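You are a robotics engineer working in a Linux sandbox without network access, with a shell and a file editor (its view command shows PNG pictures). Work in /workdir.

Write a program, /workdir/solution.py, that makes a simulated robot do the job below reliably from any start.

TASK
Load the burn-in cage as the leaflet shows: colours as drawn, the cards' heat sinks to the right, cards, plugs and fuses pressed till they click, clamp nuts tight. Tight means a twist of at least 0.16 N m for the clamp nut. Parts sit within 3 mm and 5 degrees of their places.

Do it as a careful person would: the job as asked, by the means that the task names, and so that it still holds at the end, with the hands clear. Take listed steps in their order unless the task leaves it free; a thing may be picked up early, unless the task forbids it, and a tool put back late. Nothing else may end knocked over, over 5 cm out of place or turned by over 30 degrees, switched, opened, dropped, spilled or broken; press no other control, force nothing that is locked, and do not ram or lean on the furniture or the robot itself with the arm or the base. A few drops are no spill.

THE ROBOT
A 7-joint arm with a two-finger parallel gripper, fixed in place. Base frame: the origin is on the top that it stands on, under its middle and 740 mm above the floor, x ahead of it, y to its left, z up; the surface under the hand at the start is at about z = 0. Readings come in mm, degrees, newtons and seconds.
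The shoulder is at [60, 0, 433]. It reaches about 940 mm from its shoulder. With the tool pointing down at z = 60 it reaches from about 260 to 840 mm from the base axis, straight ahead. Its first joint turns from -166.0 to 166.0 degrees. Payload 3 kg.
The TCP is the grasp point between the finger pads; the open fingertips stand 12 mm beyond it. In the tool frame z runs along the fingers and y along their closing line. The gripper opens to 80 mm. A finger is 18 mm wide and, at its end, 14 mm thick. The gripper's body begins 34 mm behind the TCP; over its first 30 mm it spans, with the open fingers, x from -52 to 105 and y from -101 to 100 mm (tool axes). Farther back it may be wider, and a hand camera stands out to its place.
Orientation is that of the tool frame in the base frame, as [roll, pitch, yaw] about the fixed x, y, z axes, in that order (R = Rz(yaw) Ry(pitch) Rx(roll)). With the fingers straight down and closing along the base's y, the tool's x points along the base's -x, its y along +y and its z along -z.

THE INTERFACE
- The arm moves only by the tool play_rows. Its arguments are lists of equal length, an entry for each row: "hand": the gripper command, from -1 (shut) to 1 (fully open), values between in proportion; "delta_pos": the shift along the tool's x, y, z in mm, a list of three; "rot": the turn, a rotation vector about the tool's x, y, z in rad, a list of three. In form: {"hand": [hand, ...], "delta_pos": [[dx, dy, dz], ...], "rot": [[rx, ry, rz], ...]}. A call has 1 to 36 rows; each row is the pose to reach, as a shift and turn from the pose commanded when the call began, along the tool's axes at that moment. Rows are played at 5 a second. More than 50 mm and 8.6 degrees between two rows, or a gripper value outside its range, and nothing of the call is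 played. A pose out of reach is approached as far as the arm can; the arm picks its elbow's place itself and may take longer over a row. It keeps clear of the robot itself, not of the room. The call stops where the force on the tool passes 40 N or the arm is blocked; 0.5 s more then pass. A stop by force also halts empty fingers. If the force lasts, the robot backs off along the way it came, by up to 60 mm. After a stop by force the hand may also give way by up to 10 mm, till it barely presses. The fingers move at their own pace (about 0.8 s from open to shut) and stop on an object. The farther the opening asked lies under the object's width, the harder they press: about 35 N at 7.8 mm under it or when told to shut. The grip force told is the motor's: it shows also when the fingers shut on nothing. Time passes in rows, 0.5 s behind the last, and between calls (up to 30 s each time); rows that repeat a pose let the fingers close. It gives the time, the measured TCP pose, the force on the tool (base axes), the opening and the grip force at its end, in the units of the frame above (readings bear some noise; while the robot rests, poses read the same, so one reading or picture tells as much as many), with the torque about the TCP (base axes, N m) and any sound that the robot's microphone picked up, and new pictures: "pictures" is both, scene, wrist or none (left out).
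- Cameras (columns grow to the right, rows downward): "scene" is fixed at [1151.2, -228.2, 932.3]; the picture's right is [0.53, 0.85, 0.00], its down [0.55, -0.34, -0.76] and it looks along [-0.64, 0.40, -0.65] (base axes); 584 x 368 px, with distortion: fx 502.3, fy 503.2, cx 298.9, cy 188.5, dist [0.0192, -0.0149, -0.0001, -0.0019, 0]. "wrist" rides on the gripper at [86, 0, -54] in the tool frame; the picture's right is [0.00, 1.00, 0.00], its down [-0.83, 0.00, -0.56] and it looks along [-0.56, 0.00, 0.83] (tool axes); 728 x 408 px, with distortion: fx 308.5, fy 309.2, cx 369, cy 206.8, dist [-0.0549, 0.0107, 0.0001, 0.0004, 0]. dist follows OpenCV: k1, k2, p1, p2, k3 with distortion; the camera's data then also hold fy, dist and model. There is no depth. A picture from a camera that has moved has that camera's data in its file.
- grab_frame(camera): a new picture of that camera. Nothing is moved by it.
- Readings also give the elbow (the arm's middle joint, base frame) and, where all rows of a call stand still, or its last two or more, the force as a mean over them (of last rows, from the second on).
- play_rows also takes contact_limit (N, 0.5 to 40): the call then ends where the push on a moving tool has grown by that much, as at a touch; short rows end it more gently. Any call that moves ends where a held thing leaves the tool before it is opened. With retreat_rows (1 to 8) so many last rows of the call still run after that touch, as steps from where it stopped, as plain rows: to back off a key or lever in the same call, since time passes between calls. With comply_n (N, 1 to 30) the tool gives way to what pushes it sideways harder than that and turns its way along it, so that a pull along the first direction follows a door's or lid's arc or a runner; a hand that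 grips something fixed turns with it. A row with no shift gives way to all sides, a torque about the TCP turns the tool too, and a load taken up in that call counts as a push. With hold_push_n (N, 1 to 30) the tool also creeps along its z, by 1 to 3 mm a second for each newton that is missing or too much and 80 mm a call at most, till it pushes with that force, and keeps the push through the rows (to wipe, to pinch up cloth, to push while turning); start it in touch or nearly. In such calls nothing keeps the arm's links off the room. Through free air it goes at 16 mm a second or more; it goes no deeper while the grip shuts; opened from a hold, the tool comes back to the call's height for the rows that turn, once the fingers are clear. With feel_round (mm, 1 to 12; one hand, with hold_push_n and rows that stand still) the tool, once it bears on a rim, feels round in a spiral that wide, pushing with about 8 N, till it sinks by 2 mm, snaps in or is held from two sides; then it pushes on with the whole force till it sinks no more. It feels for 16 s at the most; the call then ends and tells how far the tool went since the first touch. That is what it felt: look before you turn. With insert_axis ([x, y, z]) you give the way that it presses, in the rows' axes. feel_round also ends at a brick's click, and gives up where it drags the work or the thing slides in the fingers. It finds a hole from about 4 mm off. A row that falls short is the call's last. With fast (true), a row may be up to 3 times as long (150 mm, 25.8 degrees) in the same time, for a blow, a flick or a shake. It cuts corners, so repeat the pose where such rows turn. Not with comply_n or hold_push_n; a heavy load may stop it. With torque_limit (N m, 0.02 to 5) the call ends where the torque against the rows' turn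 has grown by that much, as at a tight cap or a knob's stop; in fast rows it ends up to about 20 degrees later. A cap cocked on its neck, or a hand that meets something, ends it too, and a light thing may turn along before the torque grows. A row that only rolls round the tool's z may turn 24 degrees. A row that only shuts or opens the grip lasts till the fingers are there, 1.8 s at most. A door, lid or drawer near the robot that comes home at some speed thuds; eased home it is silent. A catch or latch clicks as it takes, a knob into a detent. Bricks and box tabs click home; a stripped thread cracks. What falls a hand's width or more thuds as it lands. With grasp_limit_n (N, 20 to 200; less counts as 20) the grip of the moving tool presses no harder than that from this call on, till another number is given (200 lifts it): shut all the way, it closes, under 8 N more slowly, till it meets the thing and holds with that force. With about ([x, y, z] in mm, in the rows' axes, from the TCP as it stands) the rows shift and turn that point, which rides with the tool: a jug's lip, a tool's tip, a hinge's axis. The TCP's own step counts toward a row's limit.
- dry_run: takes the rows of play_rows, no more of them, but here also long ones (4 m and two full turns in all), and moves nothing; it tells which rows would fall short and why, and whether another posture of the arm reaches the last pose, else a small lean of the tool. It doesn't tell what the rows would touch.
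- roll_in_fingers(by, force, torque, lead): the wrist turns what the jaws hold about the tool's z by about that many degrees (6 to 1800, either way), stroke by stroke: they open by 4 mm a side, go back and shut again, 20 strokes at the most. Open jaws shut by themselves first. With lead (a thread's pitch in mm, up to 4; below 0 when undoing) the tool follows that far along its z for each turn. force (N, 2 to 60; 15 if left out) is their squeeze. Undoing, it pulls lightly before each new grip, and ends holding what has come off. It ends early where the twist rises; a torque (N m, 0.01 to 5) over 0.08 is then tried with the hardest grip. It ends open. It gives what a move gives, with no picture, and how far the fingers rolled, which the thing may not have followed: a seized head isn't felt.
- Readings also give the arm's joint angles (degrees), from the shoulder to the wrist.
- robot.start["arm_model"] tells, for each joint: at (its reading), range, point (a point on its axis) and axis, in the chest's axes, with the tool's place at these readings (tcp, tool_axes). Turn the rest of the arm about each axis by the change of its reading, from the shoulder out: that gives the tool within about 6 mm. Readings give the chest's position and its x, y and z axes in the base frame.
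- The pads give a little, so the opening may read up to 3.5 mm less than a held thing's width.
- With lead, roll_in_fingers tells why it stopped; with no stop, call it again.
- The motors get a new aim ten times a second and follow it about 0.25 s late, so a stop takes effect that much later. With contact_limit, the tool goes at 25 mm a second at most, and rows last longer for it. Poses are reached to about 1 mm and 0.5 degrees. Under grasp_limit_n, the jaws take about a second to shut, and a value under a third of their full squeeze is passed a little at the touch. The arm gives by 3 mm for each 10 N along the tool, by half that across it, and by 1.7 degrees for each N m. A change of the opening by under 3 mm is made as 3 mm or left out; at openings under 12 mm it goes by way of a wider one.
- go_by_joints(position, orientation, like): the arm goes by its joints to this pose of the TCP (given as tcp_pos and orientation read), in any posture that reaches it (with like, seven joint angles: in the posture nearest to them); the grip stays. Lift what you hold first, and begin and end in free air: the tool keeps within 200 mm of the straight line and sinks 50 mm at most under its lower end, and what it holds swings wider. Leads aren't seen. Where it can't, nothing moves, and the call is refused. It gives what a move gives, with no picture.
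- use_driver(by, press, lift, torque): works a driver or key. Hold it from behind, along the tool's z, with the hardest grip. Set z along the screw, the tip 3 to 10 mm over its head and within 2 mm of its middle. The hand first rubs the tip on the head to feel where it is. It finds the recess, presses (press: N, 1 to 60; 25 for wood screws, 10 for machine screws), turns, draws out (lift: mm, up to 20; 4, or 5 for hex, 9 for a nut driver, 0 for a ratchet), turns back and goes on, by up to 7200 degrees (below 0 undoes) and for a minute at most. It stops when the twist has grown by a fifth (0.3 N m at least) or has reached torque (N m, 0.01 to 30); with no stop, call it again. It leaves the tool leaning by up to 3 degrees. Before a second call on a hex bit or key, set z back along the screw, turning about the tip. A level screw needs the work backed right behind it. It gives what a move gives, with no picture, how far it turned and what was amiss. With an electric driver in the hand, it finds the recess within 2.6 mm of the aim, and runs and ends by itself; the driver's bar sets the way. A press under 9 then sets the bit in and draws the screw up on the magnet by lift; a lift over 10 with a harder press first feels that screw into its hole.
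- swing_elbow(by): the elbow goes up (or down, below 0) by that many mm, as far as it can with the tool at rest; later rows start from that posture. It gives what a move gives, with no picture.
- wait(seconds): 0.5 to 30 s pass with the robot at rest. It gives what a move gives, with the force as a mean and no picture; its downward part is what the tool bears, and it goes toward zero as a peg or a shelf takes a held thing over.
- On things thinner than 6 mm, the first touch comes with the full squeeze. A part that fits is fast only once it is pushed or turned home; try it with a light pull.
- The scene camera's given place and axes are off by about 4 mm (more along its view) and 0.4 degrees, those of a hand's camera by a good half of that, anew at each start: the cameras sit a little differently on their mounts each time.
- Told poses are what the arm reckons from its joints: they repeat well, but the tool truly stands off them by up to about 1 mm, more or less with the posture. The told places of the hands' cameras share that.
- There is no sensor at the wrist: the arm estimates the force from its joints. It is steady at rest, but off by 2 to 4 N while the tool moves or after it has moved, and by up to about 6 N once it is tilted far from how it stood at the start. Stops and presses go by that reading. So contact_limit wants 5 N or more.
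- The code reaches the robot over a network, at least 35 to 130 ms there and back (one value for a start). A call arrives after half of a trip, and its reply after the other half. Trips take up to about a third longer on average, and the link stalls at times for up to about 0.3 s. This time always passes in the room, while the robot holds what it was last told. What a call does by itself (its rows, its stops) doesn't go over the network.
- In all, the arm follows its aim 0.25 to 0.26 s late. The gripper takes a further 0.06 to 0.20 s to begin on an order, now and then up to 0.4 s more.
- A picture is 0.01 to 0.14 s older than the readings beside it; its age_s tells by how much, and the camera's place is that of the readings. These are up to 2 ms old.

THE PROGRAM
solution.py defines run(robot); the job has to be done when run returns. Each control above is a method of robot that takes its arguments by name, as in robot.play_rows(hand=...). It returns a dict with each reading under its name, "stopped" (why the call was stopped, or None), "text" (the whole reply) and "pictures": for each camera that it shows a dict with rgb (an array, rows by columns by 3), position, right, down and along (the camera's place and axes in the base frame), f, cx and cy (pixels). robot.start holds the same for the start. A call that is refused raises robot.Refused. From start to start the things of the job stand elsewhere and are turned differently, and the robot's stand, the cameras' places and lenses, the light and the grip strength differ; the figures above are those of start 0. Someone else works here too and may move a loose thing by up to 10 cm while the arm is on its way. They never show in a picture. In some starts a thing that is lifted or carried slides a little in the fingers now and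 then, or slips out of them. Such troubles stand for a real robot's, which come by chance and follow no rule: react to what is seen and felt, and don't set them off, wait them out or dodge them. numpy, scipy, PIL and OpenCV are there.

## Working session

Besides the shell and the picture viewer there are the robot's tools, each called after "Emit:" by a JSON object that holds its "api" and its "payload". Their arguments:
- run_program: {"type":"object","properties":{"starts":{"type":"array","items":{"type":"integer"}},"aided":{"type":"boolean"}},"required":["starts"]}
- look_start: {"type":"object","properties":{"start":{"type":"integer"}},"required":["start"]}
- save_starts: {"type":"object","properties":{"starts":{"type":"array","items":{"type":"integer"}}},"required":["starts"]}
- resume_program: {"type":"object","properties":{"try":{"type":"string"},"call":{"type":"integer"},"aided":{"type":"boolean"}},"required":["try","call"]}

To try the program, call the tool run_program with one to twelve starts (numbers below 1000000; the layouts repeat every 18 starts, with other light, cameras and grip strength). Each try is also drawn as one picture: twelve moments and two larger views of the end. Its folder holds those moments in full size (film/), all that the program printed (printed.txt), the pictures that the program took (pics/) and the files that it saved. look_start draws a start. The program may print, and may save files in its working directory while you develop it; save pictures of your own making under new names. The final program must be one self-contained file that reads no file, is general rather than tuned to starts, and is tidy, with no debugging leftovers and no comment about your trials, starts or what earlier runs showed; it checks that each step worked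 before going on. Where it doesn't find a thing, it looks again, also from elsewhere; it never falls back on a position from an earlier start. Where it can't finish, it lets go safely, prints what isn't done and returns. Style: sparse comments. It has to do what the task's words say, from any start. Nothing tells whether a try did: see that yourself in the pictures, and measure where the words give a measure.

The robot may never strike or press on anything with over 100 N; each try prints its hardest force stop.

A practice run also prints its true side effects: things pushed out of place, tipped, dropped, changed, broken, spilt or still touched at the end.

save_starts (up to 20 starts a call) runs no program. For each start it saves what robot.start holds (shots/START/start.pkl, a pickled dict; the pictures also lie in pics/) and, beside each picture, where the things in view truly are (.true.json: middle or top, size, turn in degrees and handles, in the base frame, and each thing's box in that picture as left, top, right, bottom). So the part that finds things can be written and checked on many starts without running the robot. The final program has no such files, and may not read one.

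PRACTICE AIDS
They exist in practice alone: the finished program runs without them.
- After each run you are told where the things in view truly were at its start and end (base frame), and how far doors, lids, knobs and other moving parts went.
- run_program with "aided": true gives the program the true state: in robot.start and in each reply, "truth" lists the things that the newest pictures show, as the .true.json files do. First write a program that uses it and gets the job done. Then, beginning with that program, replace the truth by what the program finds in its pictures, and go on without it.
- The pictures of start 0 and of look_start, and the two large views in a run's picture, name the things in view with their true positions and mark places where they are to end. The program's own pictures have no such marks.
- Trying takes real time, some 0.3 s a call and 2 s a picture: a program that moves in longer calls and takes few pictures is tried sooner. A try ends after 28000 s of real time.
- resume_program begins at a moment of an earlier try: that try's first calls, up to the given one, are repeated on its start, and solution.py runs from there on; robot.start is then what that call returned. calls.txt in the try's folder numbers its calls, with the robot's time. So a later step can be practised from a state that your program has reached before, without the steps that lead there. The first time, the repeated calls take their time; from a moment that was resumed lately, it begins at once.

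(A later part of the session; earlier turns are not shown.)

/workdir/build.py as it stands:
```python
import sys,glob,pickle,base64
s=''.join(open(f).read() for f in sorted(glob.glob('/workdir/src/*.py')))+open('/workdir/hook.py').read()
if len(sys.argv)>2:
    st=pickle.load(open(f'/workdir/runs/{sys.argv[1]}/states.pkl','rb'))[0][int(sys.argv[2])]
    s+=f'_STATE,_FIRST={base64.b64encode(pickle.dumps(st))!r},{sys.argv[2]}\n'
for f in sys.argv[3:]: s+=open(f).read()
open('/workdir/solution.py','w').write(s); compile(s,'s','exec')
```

```bash
cd /workdir && ls && wc -l src/*.py hook.py solution.py && python3 build.py && python3 lint.py | grep -v "^unused [a-z0-9_]* in"
```

```text
build.py
cal_fuse.py
cardholds.pkl
d1.py
d10.py
d11.py
d12.py
d13.py
d14.py
d15.py
d16.py
d17.py
d18.py
d19.py
d2.py
d20.py
d21.py
d22.py
d23.py
d24.py
d25.py
d26.py
d27.py
d3.py
d4.py
d5.py
d6.py
d7.py
d8.py
d9.py
dev.py
e1.py
e2.py
e3.py
e4.py
e5.py
ed.py
ev_board.py
ev_cardhold.py
ev_cover.py
ev_find.py
ev_flip.py
ev_fuse.pkl
ev_fuse.py
ev_guide.py
ev_guide2.py
ev_holds.pkl
ev_holds.py
ev_plan.py
ev_route.py
ev_shove.py
ev_sits.py
fallen.pkl
fuses.pkl
gcases.pkl
holds.pkl
hook.py
k1.py
kits.pkl
lib0.py
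lint.py
m1.py
m2.py
m3.py
m4.py
mk_cardholds.py
mk_fallen.py
mk_fuses.py
mk_holds.py
mont.py
nt.sh
pics
runs
sh_holds.py
shots
solution.py
src
src_bak1
src_bak2
src_bak3
start0
sub.py
t1.py
t2_.py
t3.py
t4.py
t5.py
t6.py
t_.py
tools.py
tr.sh
v
v1.py
why.py
x_arm.py
x_drop.py
x_dropg.py
   104 src/a_geometry.py
   289 src/b_vision.py
   117 src/c_body.py
   234 src/d_kit.py
   266 src/e_arm.py
   166 src/f_find.py
   220 src/g1_parts.py
   102 src/g2_cards.py
   253 src/h_plan.py
   473 src/i_job.py
    79 hook.py
  2303 solution.py
  4606 total
undefined self in top
unused globals ['plug_kind', 'PIN_Z', 'card_kind']
unused attrs []
```

```bash
cd /workdir && cat hook.py && cat build.py && cat tr.sh nt.sh
```

```text
import pickle as _pickle, time as _time, base64 as _b64, traceback as _tb
np.set_printoptions(suppress=True, precision=2, linewidth=220)
_KINDS = {k.label: k for k in [GUIDE, FUSE, BAR, NUT, *CARDS.values(), *PLUGS.values()]}
class _Log:
    def __init__(s): s.f, s.n = open('log.stream', 'wb'), 0
    def append(s, e): _pickle.dump(e, s.f); s.f.flush(); s.n += 1
    def __len__(s): return s.n
class _Spy:
    def __init__(s, robot):
        s._r, s.Refused, s.start, s.log, s.states, s.bases = robot, robot.Refused, dict(robot.start), _Log(), {}, {}
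        if 'arm_model' not in s.start:
            s.start['arm_model'] = dict(range=[[-164.0, 164.0], [-99.0, 99.0], [-164.0, 164.0], [6.0, 174.0], [-164.0, 164.0], [-33.0, 179.0], [-209.0, 119.0]], point=[[60., 0, 0]])
        s.log.append(('start', {}, s._lean(s.start))); s.f = open('trace.txt', 'w'); s.arm = None; s.n = _FIRST
    def _lean(s, r):
        r = dict(r); r['pictures'] = {k: {a: (cv2.imencode('.png', b)[1] if a == 'rgb' else b) for a, b in p.items()} for k, p in (r.get('pictures') or {}).items()}
        return r
    def __getattr__(s, name):
        def call(**kw):
            s.n += 1
            try: r = getattr(s._r, name)(**kw)
            except s.Refused as e:
                s.log.append((name, kw, str(e))); print(s.n, name, 'REFUSED', e, file=s.f, flush=True); raise
            s.log.append((name, kw, s._lean(r)))
            a = s.arm
            if a and r.get('pictures'): s.bases[s.n] = (len(s.log) - 1, _dump(a))
            if 'tcp_pos' in r:
                P = (a.base if a else np.eye(4)) @ tool_pose(r)
                extra = [l for l in r['text'].split('\n') if not l.startswith(('chest', 'elbow', 'joints allow', 'tcp_pos', 'orientation', 'time', 'contact_force', 'torque', 'opening', 'grip_force', 'joint angles', 'mean force', 'pictures', 'truth'))]
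                opts = {k: v for k, v in kw.items() if k not in ('hand', 'delta_pos', 'rot', 'position', 'orientation', 'like')}
                print(s.n, name[:4], f"t{r['time']:.0f}", P[:3, 3].round(1), 'F', np.round((a.base[:3, :3] if a else np.eye(3)) @ r['contact_force'], 0), 'o', r['opening'], 'q', np.round(r['joint angles']).astype(int), opts or '', '; '.join(extra)[:300], file=s.f, flush=True)
                if r.get('truth') and a and r.get('pictures') and a.parts:
                    things = r['truth']['things'] if isinstance(r['truth'], dict) and 'things' in r['truth'] else r['truth']
                    try:
                        t = min(things, key=lambda t: norm(apply(a.base, t['centre']) - P[:3, 3]))
                        print('  T', t['name'], apply(a.base, t['centre']).round(1), round(wrap(t['yaw'] + heading(a.base[:, 0]))), t['tilt'], file=s.f, flush=True)
                    except Exception as e: print('  T?', e, file=s.f)
            return r
        return call
    def note(s, *a):
        print('#', *a, file=s.f, flush=True)
def note(*a):
    if a[0] == 'TROUBLE': print('!', _SPY.n, a[1])
    if _SPY: _SPY.note(*a)
def describe(st):
    T = st.tool; return f"{T[:3,3].round().astype(int).tolist()} yaw{heading(np.cross(T[:3,1],Z)*-1):.0f} lean{np.degrees(np.arcsin(-T[2,0])):.0f}/{np.degrees(np.arcsin(T[2,1])):.0f} w{st.grip.width:.0f}+{st.opening-st.grip.width:.0f} c{st.cost:.1f}"
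def _dump(a):
    d = {k: v for k, v in vars(a).items() if k not in ('robot', 'reading', 'parts', 'held')}
    d['parts'] = [{**vars(p), 'kind': p.kind.label, 'views': []} for p in a.parts]
    d['held'] = a.parts.index(a.held) if a.held in a.parts else None
    return copy.deepcopy(d)
def _load(a, d):
    d = dict(d); parts = []
    for v in d.pop('parts'):
        p = Part(_KINDS[v['kind']], v['pose']); vars(p).update({**v, 'kind': p.kind}); parts.append(p)
    held = d.pop('held'); vars(a).update(d); a.parts = parts; a.held = None if held is None else parts[held]
def checkpoint(job):
    _SPY.states[_SPY.n] = dict(arm=_dump(job.arm), todo=[(k.label, s) for k, s in job.todo], lodged=job.arm.parts.index(job.lodged) if job.lodged else None)
    note('CHECKPOINT', _SPY.n, 'step', 19 - len(job.todo))
def restore(job):
    if _STATE:
        d = _pickle.loads(_b64.b64decode(_STATE)); _load(job.arm, d['arm']); job.todo = [(_KINDS[k], s) for k, s in d['todo']]
        job.arm.fixtures['cage'] = CAGE_BOXES; job.lodged = None if d.get('lodged') is None else job.arm.parts[d['lodged']]
_SPY = None
_Arm_init = Arm.__init__
def _init(self, robot):
    _Arm_init(self, robot)
    if isinstance(robot, _Spy): robot.arm = self
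Arm.__init__ = _init
_run = run
def run(robot):
    global _SPY
    _SPY = _Spy(robot); t = _time.process_time()
    try: _run(_SPY)
    except Exception: print(_tb.format_exc()[-(900 if 'subset done' not in _tb.format_exc() else 12):])
    finally:
        _SPY.f.close(); _pickle.dump((_SPY.states, _SPY.bases), open('states.pkl', 'wb')); print('calls', _SPY.n, 'cpu', round(_time.process_time() - t), 'MB', __import__('resource').getrusage(0).ru_maxrss // 1024)
_STATE, _FIRST = None, 0
import sys,glob,pickle,base64
s=''.join(open(f).read() for f in sorted(glob.glob('/workdir/src/*.py')))+open('/workdir/hook.py').read()
if len(sys.argv)>2:
    st=pickle.load(open(f'/workdir/runs/{sys.argv[1]}/states.pkl','rb'))[0][int(sys.argv[2])]
    s+=f'_STATE,_FIRST={base64.b64encode(pickle.dumps(st))!r},{sys.argv[2]}\n'
for f in sys.argv[3:]: s+=open(f).read()
open('/workdir/solution.py','w').write(s); compile(s,'s','exec')
#!/bin/bash
# tr.sh run from to
awk -v a=$2 -v b=$3 '/^[0-9]/{n=$1} n>=a && n<=b' runs/$1/trace.txt | sed "s/  */ /g; s/the force on the tool changed.*/touch/; s/{'pictures': 'wrist'}/pic/; s/'contact_limit'/cl/; s/ q \[[^]]*\]/${4:+&}/" | cut -c1-${W:-210}
#!/bin/bash
# nt.sh run from to [pattern]: notes with call numbers
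awk -v a=$2 -v b=$3 '/^[0-9]/{n=$1} n>=a && n<=b && /^#/{print n, $0}' runs/$1/trace.txt | grep -E "${4:-.}" | sed "s/  */ /g; s/\[ /[/g; s/ # / /" | cut -c1-${W:-150}
```

Emit:
{"api": "run_program", "payload": {"starts": [198,205,214,204,213,215,212,199,207], "aided": true}}

```text
start 198: the program ran to its end; ended at 1291 s after 537 calls; force stops 0; side effects: none; picture: runs/021_start198/film.png
truly, at the start (base frame, mm): card guide middle [-3.0, 383.0, 33.0], turned 0.0 degrees; card guide middle [-3.0, 439.0, 33.0], turned -180.0 degrees; hold-down bar middle [515.0, 357.0, 20.0], turned 0.0 degrees; red driver card middle [10.0, 305.0, 50.0], turned 0.0 degrees; red load plug middle [480.0, 215.0, 23.0], turned 0.0 degrees; blue driver card middle [-98.0, 305.0, 50.0], turned 0.0 degrees; blue load plug middle [530.0, 277.0, 23.0], turned 0.0 degrees; yellow driver card middle [46.0, 305.0, 50.0], turned 0.0 degrees; yellow load plug middle [436.0, 236.0, 16.0], turned 0.0 degrees; yellow driver card middle [-62.0, 305.0, 50.0], turned 0.0 degrees; yellow load plug middle [480.0, 277.0, 23.0], turned 0.0 degrees; red driver card middle [82.0, 305.0, 50.0], turned 0.0 degrees; red load plug middle [416.0, 282.0, 16.0], turned 19.0 degrees; blue driver card middle [-26.0, 305.0, 50.0], turned 0.0 degrees; blue load plug middle [495.0, 158.0, 8.0], turned -44.0 degrees; cartridge fuse middle [617.0, 158.0, 5.0], turned 50.0 degrees
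truly, at the end (base frame, mm): card guide middle [256.0, 366.0, 57.0], turned 180.0 degrees; card guide middle [256.0, 281.0, 57.0], turned 0.0 degrees; hold-down bar middle [256.0, 324.0, 119.0], turned 0.0 degrees; red load plug middle [175.0, 246.0, 50.0], turned -180.0 degrees; blue driver card middle [337.0, 324.0, 74.0], turned 0.0 degrees; blue load plug middle [207.0, 246.0, 50.0], turned 180.0 degrees; yellow driver card middle [241.0, 324.0, 74.0], turned 0.0 degrees; yellow load plug middle [271.0, 246.0, 50.0], turned -180.0 degrees; yellow driver card middle [273.0, 324.0, 74.0], turned 0.0 degrees; yellow load plug middle [239.0, 246.0, 50.0], turned 0.0 degrees; red driver card middle [305.0, 324.0, 74.0], turned 0.0 degrees; red load plug middle [303.0, 246.0, 50.0], turned 0.0 degrees; blue driver card middle [208.0, 324.0, 74.0], turned 0.0 degrees; blue load plug middle [335.0, 246.0, 50.0], turned -180.0 degrees; cartridge fuse middle [301.0, 211.0, 41.0], turned 0.0 degrees; cartridge fuse middle [211.0, 211.0, 41.0], turned -180.0 degrees
The cage is loaded.
calls 537 cpu 167 MB 409

start 205: the program ran to its end; ended at 1817 s after 989 calls; force stops 8, the hardest at 44 N; side effects: none; picture: runs/021_start205/film.png
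truly, at the start (base frame, mm): card guide middle [-3.0, 383.0, 33.0], turned 0.0 degrees; card guide middle [-3.0, 439.0, 33.0], turned 180.0 degrees; hold-down bar middle [515.0, 357.0, 20.0], turned 0.0 degrees; red driver card middle [10.0, 305.0, 50.0], turned 0.0 degrees; red load plug middle [492.0, 223.0, 16.0], turned -51.0 degrees; blue driver card middle [-98.0, 305.0, 50.0], turned 0.0 degrees; blue load plug middle [534.0, 252.0, 16.0], turned -122.0 degrees; yellow driver card middle [46.0, 305.0, 50.0], turned 0.0 degrees; yellow load plug middle [450.0, 178.0, 16.0], turned -78.0 degrees; yellow driver card middle [-62.0, 305.0, 50.0], turned 0.0 degrees; yellow load plug middle [483.0, 286.0, 16.0], turned 139.0 degrees; red driver card middle [82.0, 305.0, 50.0], turned 0.0 degrees; red load plug middle [415.0, 283.0, 16.0], turned 35.0 degrees; blue driver card middle [-26.0, 305.0, 50.0], turned 0.0 degrees; blue load plug middle [565.0, 186.0, 16.0], turned -94.0 degrees; cartridge fuse middle [639.0, 178.0, 13.0], turned -168.0 degrees
truly, at the end (base frame, mm): card guide middle [256.0, 366.0, 57.0], turned 180.0 degrees; card guide middle [255.0, 282.0, 57.0], turned 0.0 degrees; hold-down bar middle [515.0, 357.0, 20.0], turned 0.0 degrees; red driver card middle [305.0, 324.0, 74.0], turned 0.0 degrees; red load plug middle [303.0, 247.0, 50.0], turned 179.0 degrees; blue driver card middle [337.0, 324.0, 74.0], turned -1.0 degrees; blue load plug middle [207.0, 247.0, 50.0], turned 0.0 degrees; yellow driver card middle [241.0, 325.0, 74.0], turned 0.0 degrees; yellow load plug middle [239.0, 247.0, 50.0], turned -1.0 degrees; yellow driver card middle [273.0, 325.0, 74.0], turned 0.0 degrees; yellow load plug middle [271.0, 247.0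, 50.0], turned 0.0 degrees; red driver card middle [177.0, 325.0, 74.0], turned 0.0 degrees; red load plug middle [175.0, 247.0, 50.0], turned 179.0 degrees; blue driver card middle [209.0, 325.0, 74.0], turned 0.0 degrees; blue load plug middle [335.0, 247.0, 50.0], turned 0.0 degrees; cartridge fuse middle [213.0, 212.0, 44.0], turned 180.0 degrees
! 367 the red plug is not where it was
! 558 the fuse did not click home
! 637 the fuse did not click home
! 716 the fuse did not click home
! 795 the fuse did not click home
! 843 the fuse did not click home
! 891 the fuse did not click home
! 939 the fuse did not click home
! 987 the fuse did not click home
Stopped because the fuse did not click home. Not done: fuse, fuse, bar, nut, nut.
calls 989 cpu 405 MB 441

start 214: the program ran to its end; ended at 1225 s after 488 calls; force stops 0; side effects: none; picture: runs/021_start214/film.png
truly, at the start (base frame, mm): card guide middle [753.0, 267.0, 33.0], turned -180.0 degrees; card guide middle [753.0, 211.0, 33.0], turned 0.0 degrees; hold-down bar middle [235.0, 293.0, 20.0], turned -180.0 degrees; red driver card middle [740.0, 345.0, 50.0], turned -180.0 degrees; red load plug middle [268.0, 468.0, 16.0], turned 80.0 degrees; blue driver card middle [848.0, 345.0, 50.0], turned -180.0 degrees; blue load plug middle [240.0, 341.0, 16.0], turned 12.0 degrees; yellow driver card middle [704.0, 345.0, 50.0], turned -180.0 degrees; yellow load plug middle [320.0, 435.0, 23.0], turned -180.0 degrees; yellow driver card middle [812.0, 345.0, 50.0], turned -180.0 degrees; yellow load plug middle [270.0, 373.0, 23.0], turned -180.0 degrees; red driver card middle [668.0, 345.0, 50.0], turned -180.0 degrees; red load plug middle [320.0, 373.0, 23.0], turned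 -180.0 degrees; blue driver card middle [776.0, 345.0, 50.0], turned -180.0 degrees; blue load plug middle [220.0, 435.0, 23.0], turned -180.0 degrees; cartridge fuse middle [107.0, 429.0, 13.0], turned 156.0 degrees
truly, at the end (base frame, mm): card guide middle [496.0, 284.0, 57.0], turned 0.0 degrees; card guide middle [496.0, 369.0, 57.0], turned -180.0 degrees; hold-down bar middle [496.0, 327.0, 119.0], turned 0.0 degrees; red driver card middle [575.0, 327.0, 74.0], turned -180.0 degrees; red load plug middle [447.0, 403.0, 50.0], turned 0.0 degrees; blue driver card middle [414.0, 327.0, 74.0], turned -180.0 degrees; blue load plug middle [415.0, 403.0, 50.0], turned -180.0 degrees; yellow driver card middle [510.0, 327.0, 74.0], turned 180.0 degrees; yellow load plug middle [511.0, 403.0, 50.0], turned 180.0 degrees; yellow driver card middle [478.0, 327.0, 74.0], turned -180.0 degrees; yellow load plug middle [479.0, 403.0, 50.0], turned -180.0 degrees; red driver card middle [446.0, 327.0, 74.0], turned -180.0 degrees; red load plug middle [575.0, 403.0, 50.0], turned -180.0 degrees; blue driver card middle [543.0, 327.0, 74.0], turned -180.0 degrees; blue load plug middle [543.0, 403.0, 50.0], turned -180.0 degrees; cartridge fuse middle [541.0, 438.0, 41.0], turned -180.0 degrees
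The cage is loaded.
calls 488 cpu 134 MB 408

start 204: the program ran to its end; ended at 1899 s after 960 calls; force stops 0; side effects: none; picture: runs/021_start204/film.png
truly, at the start (base frame, mm): card guide middle [97.0, 383.0, 33.0], turned 0.0 degrees; card guide middle [97.0, 439.0, 33.0], turned 180.0 degrees; hold-down bar middle [615.0, 357.0, 20.0], turned 0.0 degrees; red driver card middle [110.0, 305.0, 50.0], turned 0.0 degrees; red load plug middle [565.0, 249.0, 16.0], turned -53.0 degrees; blue driver card middle [2.0, 305.0, 50.0], turned 0.0 degrees; blue load plug middle [657.0, 315.0, 16.0], turned 91.0 degrees; yellow driver card middle [146.0, 305.0, 50.0], turned 0.0 degrees; yellow load plug middle [530.0, 215.0, 23.0], turned 0.0 degrees; yellow driver card middle [38.0, 305.0, 50.0], turned 0.0 degrees; yellow load plug middle [603.0, 312.0, 16.0], turned -84.0 degrees; red driver card middle [182.0, 305.0, 50.0], turned 0.0 degrees; red load plug middle [530.0, 277.0, 23.0], turned 0.0 degrees; blue driver card middle [74.0, 305.0, 50.0], turned 0.0 degrees; blue load plug middle [649.0, 211.0, 16.0], turned 136.0 degrees; cartridge fuse middle [707.0, 238.0, 13.0], turned 27.0 degrees
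truly, at the end (base frame, mm): card guide middle [355.0, 366.0, 57.0], turned -180.0 degrees; card guide middle [355.0, 281.0, 57.0], turned 0.0 degrees; hold-down bar middle [355.0, 323.0, 119.0], turned 0.0 degrees; red driver card middle [405.0, 324.0, 74.0], turned 0.0 degrees; red load plug middle [403.0, 247.0, 50.0], turned 180.0 degrees; blue driver card middle [309.0, 324.0, 74.0], turned 0.0 degrees; blue load plug middle [435.0, 247.0, 50.0], turned 0.0 degrees; yellow driver card middle [373.0, 325.0, 74.0], turned 0.0 degrees; yellow load plug middle [339.0, 247.0, 50.0], turned 0.0 degrees; yellow driver card middle [341.0, 324.0, 74.0], turned 0.0 degrees; yellow load plug middle [371.0, 247.0, 50.0], turned 180.0 degrees; red driver card middle [277.0, 324.0, 74.0], turned 0.0 degrees; red load plug middle [275.0, 247.0, 50.0], turned 0.0 degrees; blue driver card middle [437.0, 325.0, 74.0], turned 0.0 degrees; blue load plug middle [307.0, 247.0, 50.0], turned 0.0 degrees; cartridge fuse middle [401.0, 212.0, 41.0], turned 0.0 degrees
! 551 no nut was found within reach
! 586 no nut lay where it could be gripped
! 648 no nut was found within reach
! 710 no nut was found within reach
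! 772 no nut was found within reach
! 834 no nut was found within reach
! 896 no nut was found within reach
! 958 no nut was found within reach
Stopped because no nut was found within reach. Not done: nut.
calls 960 cpu 338 MB 408

start 213: the program ran to its end; ended at 1257 s after 504 calls; force stops 0; side effects: none; picture: runs/021_start213/film.png
truly, at the start (base frame, mm): card guide middle [703.0, 217.0, 33.0], turned -180.0 degrees; card guide middle [703.0, 161.0, 33.0], turned 0.0 degrees; hold-down bar middle [185.0, 243.0, 20.0], turned -180.0 degrees; red driver card middle [690.0, 295.0, 50.0], turned -180.0 degrees; red load plug middle [220.0, 385.0, 23.0], turned -180.0 degrees; blue driver card middle [798.0, 295.0, 50.0], turned -180.0 degrees; blue load plug middle [169.0, 279.0, 16.0], turned -109.0 degrees; yellow driver card middle [654.0, 295.0, 50.0], turned -180.0 degrees; yellow load plug middle [283.0, 413.0, 16.0], turned 71.0 degrees; yellow driver card middle [762.0, 295.0, 50.0], turned -180.0 degrees; yellow load plug middle [220.0, 323.0, 23.0], turned -180.0 degrees; red driver card middle [618.0, 295.0, 50.0], turned -180.0 degrees; red load plug middle [270.0, 323.0, 23.0], turned -180.0 degrees; blue driver card middle [726.0, 295.0, 50.0], turned -180.0 degrees; blue load plug middle [170.0, 443.0, 8.0], turned -106.0 degrees; cartridge fuse middle [95.0, 407.0, 13.0], turned -65.0 degrees
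truly, at the end (base frame, mm): card guide middle [445.0, 234.0, 57.0], turned 0.0 degrees; card guide middle [445.0, 318.0, 57.0], turned 180.0 degrees; hold-down bar middle [445.0, 276.0, 119.0], turned 180.0 degrees; red driver card middle [524.0, 277.0, 74.0], turned 180.0 degrees; red load plug middle [525.0, 353.0, 50.0], turned 180.0 degrees; blue driver card middle [364.0, 277.0, 74.0], turned -180.0 degrees; blue load plug middle [493.0, 353.0, 50.0], turned -180.0 degrees; yellow driver card middle [428.0, 277.0, 74.0], turned -180.0 degrees; yellow load plug middle [429.0, 353.0, 50.0], turned 180.0 degrees; yellow driver card middle [460.0, 277.0, 74.0], turned -180.0 degrees; yellow load plug middle [461.0, 353.0, 50.0], turned -180.0 degrees; red driver card middle [396.0, 277.0, 74.0], turned 180.0 degrees; red load plug middle [397.0, 353.0, 50.0], turned 180.0 degrees; blue driver card middle [492.0, 277.0, 74.0], turned -180.0 degrees; blue load plug middle [365.0, 353.0, 50.0], turned 0.0 degrees; cartridge fuse middle [400.0, 388.0, 41.0], turned 0.0 degrees
The cage is loaded.
calls 504 cpu 162 MB 407

start 215: the program ran to its end; ended at 1656 s after 761 calls; force stops 0; side effects: none; picture: runs/021_start215/film.png
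truly, at the start (base frame, mm): card guide middle [97.0, 383.0, 33.0], turned 0.0 degrees; card guide middle [97.0, 439.0, 33.0], turned 180.0 degrees; hold-down bar middle [615.0, 357.0, 20.0], turned 0.0 degrees; red driver card middle [110.0, 305.0, 50.0], turned 0.0 degrees; red load plug middle [580.0, 215.0, 23.0], turned 0.0 degrees; blue driver card middle [2.0, 305.0, 50.0], turned 0.0 degrees; blue load plug middle [630.0, 277.0, 23.0], turned 0.0 degrees; yellow driver card middle [146.0, 305.0, 50.0], turned 0.0 degrees; yellow load plug middle [555.0, 169.0, 13.0], turned -90.0 degrees; yellow driver card middle [38.0, 305.0, 50.0], turned 0.0 degrees; yellow load plug middle [580.0, 277.0, 23.0], turned 0.0 degrees; red driver card middle [182.0, 305.0, 50.0], turned 0.0 degrees; red load plug middle [526.0, 319.0, 16.0], turned 45.0 degrees; blue driver card middle [74.0, 305.0, 50.0], turned 0.0 degrees; blue load plug middle [630.0, 215.0, 23.0], turned 0.0 degrees; cartridge fuse middle [647.0, 166.0, 5.0], turned -174.0 degrees
truly, at the end (base frame, mm): card guide middle [355.0, 281.0, 57.0], turned 0.0 degrees; card guide middle [356.0, 366.0, 57.0], turned 180.0 degrees; hold-down bar middle [615.0, 357.0, 20.0], turned 0.0 degrees; red driver card middle [404.0, 325.0, 74.0], turned -1.0 degrees; red load plug middle [275.0, 247.0, 50.0], turned -1.0 degrees; blue driver card middle [308.0, 325.0, 74.0], turned -1.0 degrees; blue load plug middle [307.0, 247.0, 50.0], turned -1.0 degrees; yellow driver card middle [372.0, 325.0, 74.0], turned -1.0 degrees; yellow load plug middle [371.0, 247.0, 50.0], turned 179.0 degrees; yellow driver card middle [340.0, 324.0, 74.0], turned -1.0 degrees; yellow load plug middle [339.0, 247.0, 50.0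], turned -1.0 degrees; red driver card middle [277.0, 325.0, 74.0], turned 0.0 degrees; red load plug middle [403.0, 247.0, 50.0], turned 0.0 degrees; blue driver card middle [437.0, 325.0, 74.0], turned -1.0 degrees; blue load plug middle [435.0, 247.0, 50.0], turned -1.0 degrees; cartridge fuse middle [704.0, 167.0, 5.0], turned -177.0 degrees
! 113 no guide was found within reach
! 412 no red plug lay where it could be gripped
! 524 no fuse lay where it could be gripped
! 559 no fuse lay where it could be gripped
! 589 no fuse was found within reach
! 647 no fuse was found within reach
! 675 no fuse was found within reach
! 703 no fuse was found within reach
! 731 no fuse was found within reach
! 759 no fuse was found within reach
Stopped because no fuse was found within reach. Not done: fuse, bar, nut, nut.
calls 761 cpu 597 MB 435

start 212: the program ran to its end; ended at 1379 s after 556 calls; force stops 0; side effects: none; picture: runs/021_start212/film.png
truly, at the start (base frame, mm): card guide middle [703.0, 217.0, 33.0], turned -180.0 degrees; card guide middle [703.0, 161.0, 33.0], turned 0.0 degrees; hold-down bar middle [185.0, 243.0, 20.0], turned -180.0 degrees; red driver card middle [690.0, 295.0, 50.0], turned -180.0 degrees; red load plug middle [193.0, 381.0, 16.0], turned 63.0 degrees; blue driver card middle [798.0, 295.0, 50.0], turned -180.0 degrees; blue load plug middle [170.0, 323.0, 23.0], turned -180.0 degrees; yellow driver card middle [654.0, 295.0, 50.0], turned -180.0 degrees; yellow load plug middle [291.0, 372.0, 16.0], turned 77.0 degrees; yellow driver card middle [762.0, 295.0, 50.0], turned -180.0 degrees; yellow load plug middle [210.0, 300.0, 16.0], turned -166.0 degrees; red driver card middle [618.0, 295.0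, 50.0], turned -180.0 degrees; red load plug middle [270.0, 323.0, 23.0], turned -180.0 degrees; blue driver card middle [726.0, 295.0, 50.0], turned -180.0 degrees; blue load plug middle [174.0, 433.0, 13.0], turned 90.0 degrees; cartridge fuse middle [143.0, 362.0, 13.0], turned 93.0 degrees
truly, at the end (base frame, mm): card guide middle [445.0, 234.0, 57.0], turned 0.0 degrees; card guide middle [445.0, 319.0, 57.0], turned -180.0 degrees; hold-down bar middle [445.0, 276.0, 119.0], turned -180.0 degrees; red driver card middle [524.0, 277.0, 74.0], turned -180.0 degrees; red load plug middle [397.0, 353.0, 50.0], turned -180.0 degrees; blue driver card middle [364.0, 277.0, 74.0], turned -180.0 degrees; blue load plug middle [493.0, 353.0, 50.0], turned 180.0 degrees; yellow driver card middle [428.0, 277.0, 74.0], turned 180.0 degrees; yellow load plug middle [461.0, 353.0, 50.0], turned -180.0 degrees; yellow driver card middle [460.0, 277.0, 74.0], turned 180.0 degrees; yellow load plug middle [429.0, 353.0, 50.0], turned 0.0 degrees; red driver card middle [396.0, 276.0, 74.0], turned 180.0 degrees; red load plug middle [525.0, 353.0, 50.0], turned -180.0 degrees; blue driver card middle [492.0, 276.0, 74.0], turned -180.0 degrees; blue load plug middle [365.0, 353.0, 50.0], turned -180.0 degrees; cartridge fuse middle [491.0, 388.0, 41.0], turned 180.0 degrees
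The cage is loaded.
calls 556 cpu 180 MB 408

start 199: the program ran to its end; ended at 1510 s after 615 calls; force stops 0; side effects: none; picture: runs/021_start199/film.png
truly, at the start (base frame, mm): card guide middle [97.0, 383.0, 33.0], turned 0.0 degrees; card guide middle [97.0, 439.0, 33.0], turned 180.0 degrees; hold-down bar middle [615.0, 357.0, 20.0], turned 0.0 degrees; red driver card middle [110.0, 305.0, 50.0], turned 0.0 degrees; red load plug middle [585.0, 191.0, 16.0], turned -130.0 degrees; blue driver card middle [2.0, 305.0, 50.0], turned 0.0 degrees; blue load plug middle [643.0, 270.0, 16.0], turned -142.0 degrees; yellow driver card middle [146.0, 305.0, 50.0], turned 0.0 degrees; yellow load plug middle [542.0, 195.0, 16.0], turned 116.0 degrees; yellow driver card middle [38.0, 305.0, 50.0], turned 0.0 degrees; yellow load plug middle [594.0, 319.0, 16.0], turned -91.0 degrees; red driver card middle [182.0, 305.0, 50.0], turned 0.0 degrees; red load plug middle [530.0, 277.0, 23.0], turned 0.0 degrees; blue driver card middle [74.0, 305.0, 50.0], turned 0.0 degrees; blue load plug middle [630.0, 215.0, 23.0], turned 0.0 degrees; cartridge fuse middle [728.0, 186.0, 13.0], turned 132.0 degrees
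truly, at the end (base frame, mm): card guide middle [356.0, 281.0, 57.0], turned 0.0 degrees; card guide middle [356.0, 366.0, 57.0], turned 180.0 degrees; hold-down bar middle [356.0, 324.0, 119.0], turned -180.0 degrees; red driver card middle [405.0, 324.0, 74.0], turned 0.0 degrees; red load plug middle [404.0, 246.0, 50.0], turned -180.0 degrees; blue driver card middle [309.0, 325.0, 74.0], turned 0.0 degrees; blue load plug middle [436.0, 246.0, 50.0], turned 0.0 degrees; yellow driver card middle [374.0, 324.0, 74.0], turned 0.0 degrees; yellow load plug middle [372.0, 246.0, 50.0], turned -180.0 degrees; yellow driver card middle [341.0, 325.0, 74.0], turned 0.0 degrees; yellow load plug middle [340.0, 246.0, 50.0], turned 0.0 degrees; red driver card middle [277.0, 325.0, 74.0], turned 0.0 degrees; red load plug middle [276.0, 247.0, 50.0], turned 0.0 degrees; blue driver card middle [438.0, 324.0, 74.0], turned 0.0 degrees; blue load plug middle [308.0, 247.0, 50.0], turned 0.0 degrees; cartridge fuse middle [401.0, 211.0, 41.0], turned 0.0 degrees
! 60 no guide lay where it could be gripped
! 96 no guide lay where it could be gripped
The cage is loaded.
calls 615 cpu 251 MB 416

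start 207: the program ran to its end; ended at 1291 s after 504 calls; force stops 0; side effects: none; picture: runs/021_start207/film.png
truly, at the start (base frame, mm): card guide middle [721.0, -344.0, 33.0], turned 135.0 degrees; card guide middle [682.0, -383.0, 33.0], turned -45.0 degrees; hold-down bar middle [373.0, 41.0, 20.0], turned 135.0 degrees; red driver card middle [767.0, -280.0, 50.0], turned 135.0 degrees; red load plug middle [487.0, 97.0, 16.0], turned 96.0 degrees; blue driver card middle [844.0, -356.0, 50.0], turned 135.0 degrees; blue load plug middle [419.0, 108.0, 23.0], turned 135.0 degrees; yellow driver card middle [742.0, -254.0, 50.0], turned 135.0 degrees; yellow load plug middle [523.0, 70.0, 16.0], turned 69.0 degrees; yellow driver card middle [818.0, -331.0, 50.0], turned 135.0 degrees; yellow load plug middle [455.0, 73.0, 23.0], turned 135.0 degrees; red driver card middle [717.0, -229.0, 50.0], turned 135.0 degrees; red load plug middle [490.0, 37.0, 23.0], turned 135.0 degrees; blue driver card middle [793.0, -305.0, 50.0], turned 135.0 degrees; blue load plug middle [465.0, 175.0, 16.0], turned -48.0 degrees; cartridge fuse middle [413.0, 245.0, 13.0], turned 49.0 degrees
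truly, at the end (base frame, mm): card guide middle [551.0, -150.0, 57.0], turned -45.0 degrees; card guide middle [611.0, -90.0, 57.0], turned 135.0 degrees; hold-down bar middle [580.0, -120.0, 119.0], turned 135.0 degrees; red driver card middle [637.0, -175.0, 74.0], turned 135.0 degrees; red load plug middle [601.0, -31.0, 50.0], turned 135.0 degrees; blue driver card middle [523.0, -62.0, 74.0], turned 135.0 degrees; blue load plug middle [669.0, -99.0, 50.0], turned 135.0 degrees; yellow driver card middle [591.0, -131.0, 75.0], turned 135.0 degrees; yellow load plug middle [624.0, -54.0, 50.0], turned -45.0 degrees; yellow driver card middle [569.0, -107.0, 74.0], turned 135.0 degrees; yellow load plug middle [646.0, -77.0, 50.0], turned 135.0 degrees; red driver card middle [546.0, -85.0, 74.0], turned 135.0 degrees; red load plug middle [691.0, -122.0, 50.0], turned 135.0 degrees; blue driver card middle [615.0, -153.0, 74.0], turned 135.0 degrees; blue load plug middle [578.0, -9.0, 50.0], turned -45.0 degrees; cartridge fuse middle [691.0, -72.0, 41.0], turned -45.0 degrees
The cage is loaded.
calls 504 cpu 159 MB 407
```

```bash
cd /workdir && wc -c src/*.py && cat src/i_job.py | head -250
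```

```text
  2454 src/a_geometry.py
 14739 src/b_vision.py
  5884 src/c_body.py
 13183 src/d_kit.py
 13182 src/e_arm.py
  8586 src/f_find.py
 11804 src/g1_parts.py
  6114 src/g2_cards.py
 14611 src/h_plan.py
 24219 src/i_job.py
114776 total


# ---------------------------------------------------------------- the job

NUT_TORQUE, NUT_PITCH = 0.28, 0.8
MOST_MOVES, MOST_MISHAPS = 24, 7
# Tries at setting a part in: a swing that it may have made in the fingers, and the radius to feel round in.
SEARCHES = {"card": [(0, 0), (2.5, 0), (-2.5, 0), (0, 2), (0, 3), (0, 4)], "other": [(0, 0), (0, 2), (0, 3), (0, 4), (0, 5)]}
WINDOW = (-520, 520, -320, 240)
ROUND = [(-340, -10), (-210, -10), (-290, 130), (-120, 150), (60, 215), (200, 150), (350, 130), (400, -70), (270, -110), (170, -60)]
WIDER_ROUND = [(-440, 60), (-330, 40), (-400, -170), (-240, -170), (-70, -190), (-50, 0), (50, 60), (100, -190), (180, 0), (300, 30),
               (320, -210), (460, -130), (460, 100), (280, 190)]


class Job:
    def __init__(self, robot):
        self.arm = Arm(robot)
        self.todo, self.cage = None, np.eye(4)
        self.gripped, self.way_back, self.lodged, self.felt_empty = None, None, None, False

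    @property
    def kind(self):
        return self.todo[0][0]

    @property
    def seat(self):
        return self.cage @ self.todo[0][1]

    # -- looking round

    def sweep(self, places, **options):
        views = (self.arm.look_at(np.array([x, y, 15.0]), 250, **options) for x, y in places)
        return [view for view in views if view]

    def views_of(self, point, sides=(90, 270)):
        views = (self.arm.look_at(point, 230, side + np.array(both_ways(25, 50))) for side in sides)
        return [view for view in views if view]

    def prepare(self):
        arm = self.arm
        views = locate_kit(arm) + self.sweep(ROUND, square=3)
        self.todo = seats(*self.read_leaflet(views))
        self.take_stock(views)
        stored = [part for part in arm.parts if part.upright]
        arm.fixtures["holders"] = np.array([B for part in stored for B in holder_boxes(part)]).reshape(-1, 4, 4)
        del arm.fixtures["unknown"]

    def read_leaflet(self, views):
        arm, sheet = self.arm, find_leaflet(views)
        for x in (100, -50, 250, -200):
            if sheet is None:
                views = views + self.sweep([(x, 230)], yaws=(60, 90, 120, 240, 270, 300))
                sheet = find_leaflet(views)
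        if sheet is None:
            raise Trouble("the leaflet was not found")
        arm.fixtures["leaflet"] = leaflet_boxes(sheet)
        readings = [found for found in (read_colours(view, sheet) for view in views) if found]
        for distance, leans in ((230, (-15, 0)), (260, (0, 15)), (210, (-30, -15)), (300, (15, 0, -15))):
            view = arm.look_at(apply(sheet, DRAWING_AT), distance, range(30, 151, 15), leans, square=1)
            found = view and read_colours(view, sheet)
            if found in readings:
                return found
            readings += [found] if found else []
        if not readings:
            raise Trouble("the leaflet could not be read")
        return max(readings, key=readings.count)

    def loose(self, kind):
        return [part for part in self.arm.parts if part.kind is kind and not part.seated]

    def missing(self):
        wanted = collections.Counter(kind for kind, _ in self.todo)
        return [kind for kind in wanted for _ in range(wanted[kind] - len(self.loose(kind)))]

    def take_stock(self, views=None):
        """Finds all loose parts anew, and looks from more places if one of them does not show."""
        arm, views = self.arm, views or self.sweep(ROUND, square=3)
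        arm.parts = [part for part in arm.parts if part.seated] + [self.lodged] * bool(self.lodged)
        for places in ([], WIDER_ROUND):
            if self.missing():
                views = views + self.sweep(places, leans=(-15, -30, 0))
                arm.parts += find_parts(self.missing(), views, WINDOW, arm.parts, arm.fixtures["leaflet"])
                for kind in self.missing():
                    arm.parts += self.find_fallen_card(kind, views) if kind.name == "card" else []
        arm.fixtures["clutter"] = find_clutter(views, arm.parts)
        note("stock", len(arm.parts), *[f"{p.kind.label[0] + p.kind.name[0]}{p.pose[:3, 3].round().astype(int).tolist()}{p.score:.2f}".replace(' ', '') for p in arm.parts if not p.seated])

    def find_fallen_card(self, kind, views):
        arm, found = self.arm, []
        for handle in Clues(kind, views, arm.parts, arm.fixtures).handles(WINDOW, 3):
            found.append(fit_fallen_card(kind, handle, views + self.views_of(handle, (90, 210, 330)), arm.parts, arm.fixtures))
            note("fallen", kind.label, handle, found[-1].pose[:3, 3], found[-1].pose[2, :3], round(found[-1].score, 2))
            if found[-1].score > 0.58:
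                break
        return [part for part in sorted(found, key=lambda part: -part.score)[:1] if part.score > 0.48]

    def sight(self, part, views):
        """Refits a part that lies under the camera and tells how far its pose changed."""
        blockers = blockers_near(self.arm.parts, part.pose, part)
        pose, share = fit_resting(part.kind, part.pose, views + part.views * part.askew, blockers)
        if part.askew:
            share = fit_part(part.kind, pose, views, (0.3,) * 6, (2,), blockers)[1]
        if share < 0.7:
            farther = fit_resting(part.kind, part.pose, views, blockers, (20, 14, 10, 6, 4, 3, 2))
            if farther[1] > share + 0.2:
                (pose, share), part.views = farther, []
        if share < 0.75 and len(views) > 1 and part.kind.span(X) < 50 and part.kind.name != "card":
            pose, share = max((pose, share), fit_askew(part.kind, pose, views, blockers), key=lambda found: found[1])
        if part.kind is GUIDE:
            pose = right_way_round(GUIDE, pose, views + part.views, blockers)
        change = gap(pose, part.pose)
        note("sight", part.kind.label, pose[:3, 3], np.array(change), round(share, 2))
        if share < 0.42:
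            raise Trouble(f"the {part.kind.label} is not where it was")
        part.pose = pose
        return change

    def sits(self, seat, heights, views):
        """The height at which these views show a part of the kind that is due in its place, or None."""
        kind, blockers = self.kind, [p.blocker for p in self.arm.parts if p.seated]
        fits = [fit_part(kind, up(height, seat), views, (1, 1, 1, 1.5, 1.5, 1.5), (5, 3, 2, 2), blockers) for height in heights]
        pose, share = max(fits, key=lambda found: found[1])
        aside, height = norm((pose - seat)[:2, 3]), (pose - seat)[2, 3]
        note("sits", kind.label, (pose - seat)[:3, 3], rotation_of(inverse(seat) @ pose), round(share, 2))
        if share > 0.6 and aside < 2.8 and min(heights) - 2.5 < height < max(heights) + 2.5 and gap(pose, seat)[1] < 5:
            return height
        return None

    # -- picking up

    def pick(self, part, take):
        """Takes a part; gives up without a touch, for a new plan, if it lies otherwise than was planned for."""
        arm, offset = self.arm, inverse(part.pose) @ take.tool
        above = max(part.top + 30 - take.tool[2, 3], 60)
        arm.travel(backed(arm.headroom(take.tool, take.joints, (above + 10, above)), take.tool), take.joints)
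        arm.width = max(take.opening, 50)
        views = [arm.look()]
        distance, angle = self.sight(part, views)
        if distance > 2.5 or angle > 6 and part.kind is not NUT:
            return False
        arm.width = take.opening
        views.append(arm.look(backed(50 if part.askew else 26, part.pose @ offset)))
        self.sight(part, views)
        tool = part.pose @ offset
        arm.failures.append(tool)
        if not arm.line(tool, 5, contact_limit=7):
            if arm.pose[2, 3] > tool[2, 3] + 1.6:
                raise Trouble(f"the fingers met something at the {part.kind.label}")
            arm.line(tool)
        if not max(take.grip.settled.width - 3.6, 0.3) < arm.grip(0) < take.grip.width + 1.5:
            arm.grip(take.opening)
            raise Trouble(f"the {part.kind.label} was not gripped well")
        miss = inverse(arm.pose) @ tool
        arm.held, arm.held_width, part.views = part, min(arm.reading["opening"], take.grip.settled.width), []
        arm.hold = self.gripped = take.grip.settled.pose @ inverse(nudge(np.r_[miss[0, 3], 0, miss[2, 3], 0, rotation_of(miss)[1], 0]))
        back = Stance(take.grip, tool @ inverse(take.grip.pose), take.joints, take.opening, 0.0)
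        self.way_back = None if part.askew or take.grip.settled.width != take.grip.width else Move(0, None, back, back.pose)
        if part.askew and not arm.line(backed(30, arm.aim), 5, 0, contact_limit=18) and not arm.line(up(30, arm.aim), 5, 0, contact_limit=18):
            self.let_go(take.opening, self.held_pose())
            raise Trouble(f"the {part.kind.label} is stuck")
        self.rise(part.kind.clear + 40, part.kind.clear + 20)
        arm.failures.pop()
        return True

    def rise(self, height, least=None):
        """Goes straight up, slowly at first; as little as least will do where the arm is cramped."""
        arm = self.arm
        height = arm.headroom(arm.aim, arm.joints, np.linspace(least or height, height, 3))
        heights = [h for h in (3, 8, 15, 25, 40, 60, 80, 100, 125) if h < height] + [height]
        if not arm.play([(up if arm.held else backed)(h, arm.aim) for h in heights]):
            raise Trouble("the hand was stopped on its way up")

    def check_hold(self, view):
        arm = self.arm
        hold, share = fit_held(arm.held.kind, arm.hold, view)
        if np.any(np.array(gap(arm.hold, self.gripped)) > (1.5, 3)):
            hold, share = max(fit_held(arm.held.kind, self.gripped, view), (hold, share - 0.02), key=lambda found: found[1])
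        note("hold", arm.held.kind.label, (inverse(hold) @ arm.hold @ (0, 0, 8, 1))[[0, 2]] - (0, 8), round(rotation_of(inverse(hold) @ arm.hold)[1], 1), round(share, 2))
        if share > 0.45:
            arm.hold = hold

    # -- setting down

    def held_pose(self):
        return self.arm.pose @ inverse(self.arm.hold)

    def let_go(self, opening, pose):
        arm = self.arm
        arm.grip(opening)
        arm.held.pose, arm.held = pose, None

    def set_down(self, move, leeway=4.0):
        """Lowers the held part till it touches; a card that is let go on its edge then tips over."""
        arm, put = self.arm, move.put
        tipping = arm.held.kind.name == "card" and move is not self.way_back
        clear = 12 + arm.held.kind.clear * (move is self.way_back)
        height = arm.headroom(put.pose @ arm.hold, put.joints, (clear + 35, clear + 20))
        arm.travel(up(height, put.pose) @ arm.hold, put.joints)
        self.check_hold(arm.look())
        arm.line(up(clear, put.pose) @ arm.hold, 15, 0)
        for _ in range(2):
            arm.line(up(-2.5 - 8 * tipping, put.pose) @ arm.hold, 2, contact_limit=5)
            landed = self.held_pose()
            note("set down", landed[:3, 3] - put.pose[:3, 3])
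            if landed[2, 3] < put.pose[2, 3] + leeway + 8 * tipping:
                part = arm.held
                self.let_go(80 if tipping else put.opening, shift(*(landed - put.pose)[:2, 3]) @ move.rest)
                above = max(part.top + 25 - arm.aim[2, 3], 30)
                return self.rise(above + (30 if tipping else 15), above)
        self.rise(clear + 20)
        raise Trouble("something lies where a part was to be set down")

    def true_seat(self, views):
        """The due seat as these views of the board show it; all seats follow a cage that has been pushed."""
        arm, seated = self.arm, [part for part in self.arm.parts if part.seated]
        views = [view.without([apply(self.held_pose(), arm.held.kind.shape.corners)] if arm.held else []) for view in views]
        blockers = [part.blocker for part in seated]
        origin, _, share = fit_board(views, (1, 1, 0.4, 0.02, 0.02, 0.3), (4, 3, 2, 2), blockers, self.cage)
        if share < 0.8:
            far, _, far_share = fit_board(views, (6, 6, 0.4, 0.02, 0.02, 3), (16, 12, 9, 6, 4, 3, 2, 2), blockers, self.cage)
            origin, share = (far, far_share) if far_share > max(share + 0.1, 0.6) else (origin, share)
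        note("board", (origin @ self.todo[0][1] - self.seat)[:3, 3], rotation_of(origin)[2].round(2), round(share, 2))
        if share > 0.7 and np.any(np.array(gap(origin, self.cage)) > (2.0, 0.8)):
            cage = shift(*origin[:2, 3]) @ turn(Z, heading(origin[:, 0]))
            for part in seated:
                part.pose = cage @ inverse(self.cage) @ part.pose
            self.cage, arm.fixtures["cage"] = cage, carry(cage, CAGE_BOXES)
            note("cage moved", cage[:2, 3], heading(cage[:, 0]))
        return origin @ self.todo[0][1] if share > 0.4 else self.seat

    def set_in(self, put):
        """Lowers the held part into its place, drives it home where the grip allows, lets go and rises."""
        arm, part, kind, target = self.arm, self.arm.held, self.arm.held.kind, self.seat
        release = put.pose[2, 3] - target[2, 3]
        turned = inverse(up(release, target)) @ put.pose
        lowest, entered = (release, release + 2) if release > kind.proud + 1 else (kind.proud - 4, kind.entered)

        def tool(height, swing=0.0):
            return up(height, target) @ turned @ arm.hold @ slide(np.r_[0, 0, 0, swing * Y])

        def height():
            return self.held_pose()[2, 3] - target[2, 3]

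        arm.travel(tool(arm.headroom(tool(0), put.joints, kind.clear + np.array([55, 40, 20]))), put.joints)
        arm.failures.append(put.tool)
        view, clicks = arm.look(), arm.clicks
        self.check_hold(view)
        target = self.true_seat([view])
        for swing, radius in SEARCHES.get(kind.name, SEARCHES["other"]):
            view = arm.look(tool(kind.clear + 12), 15)
```

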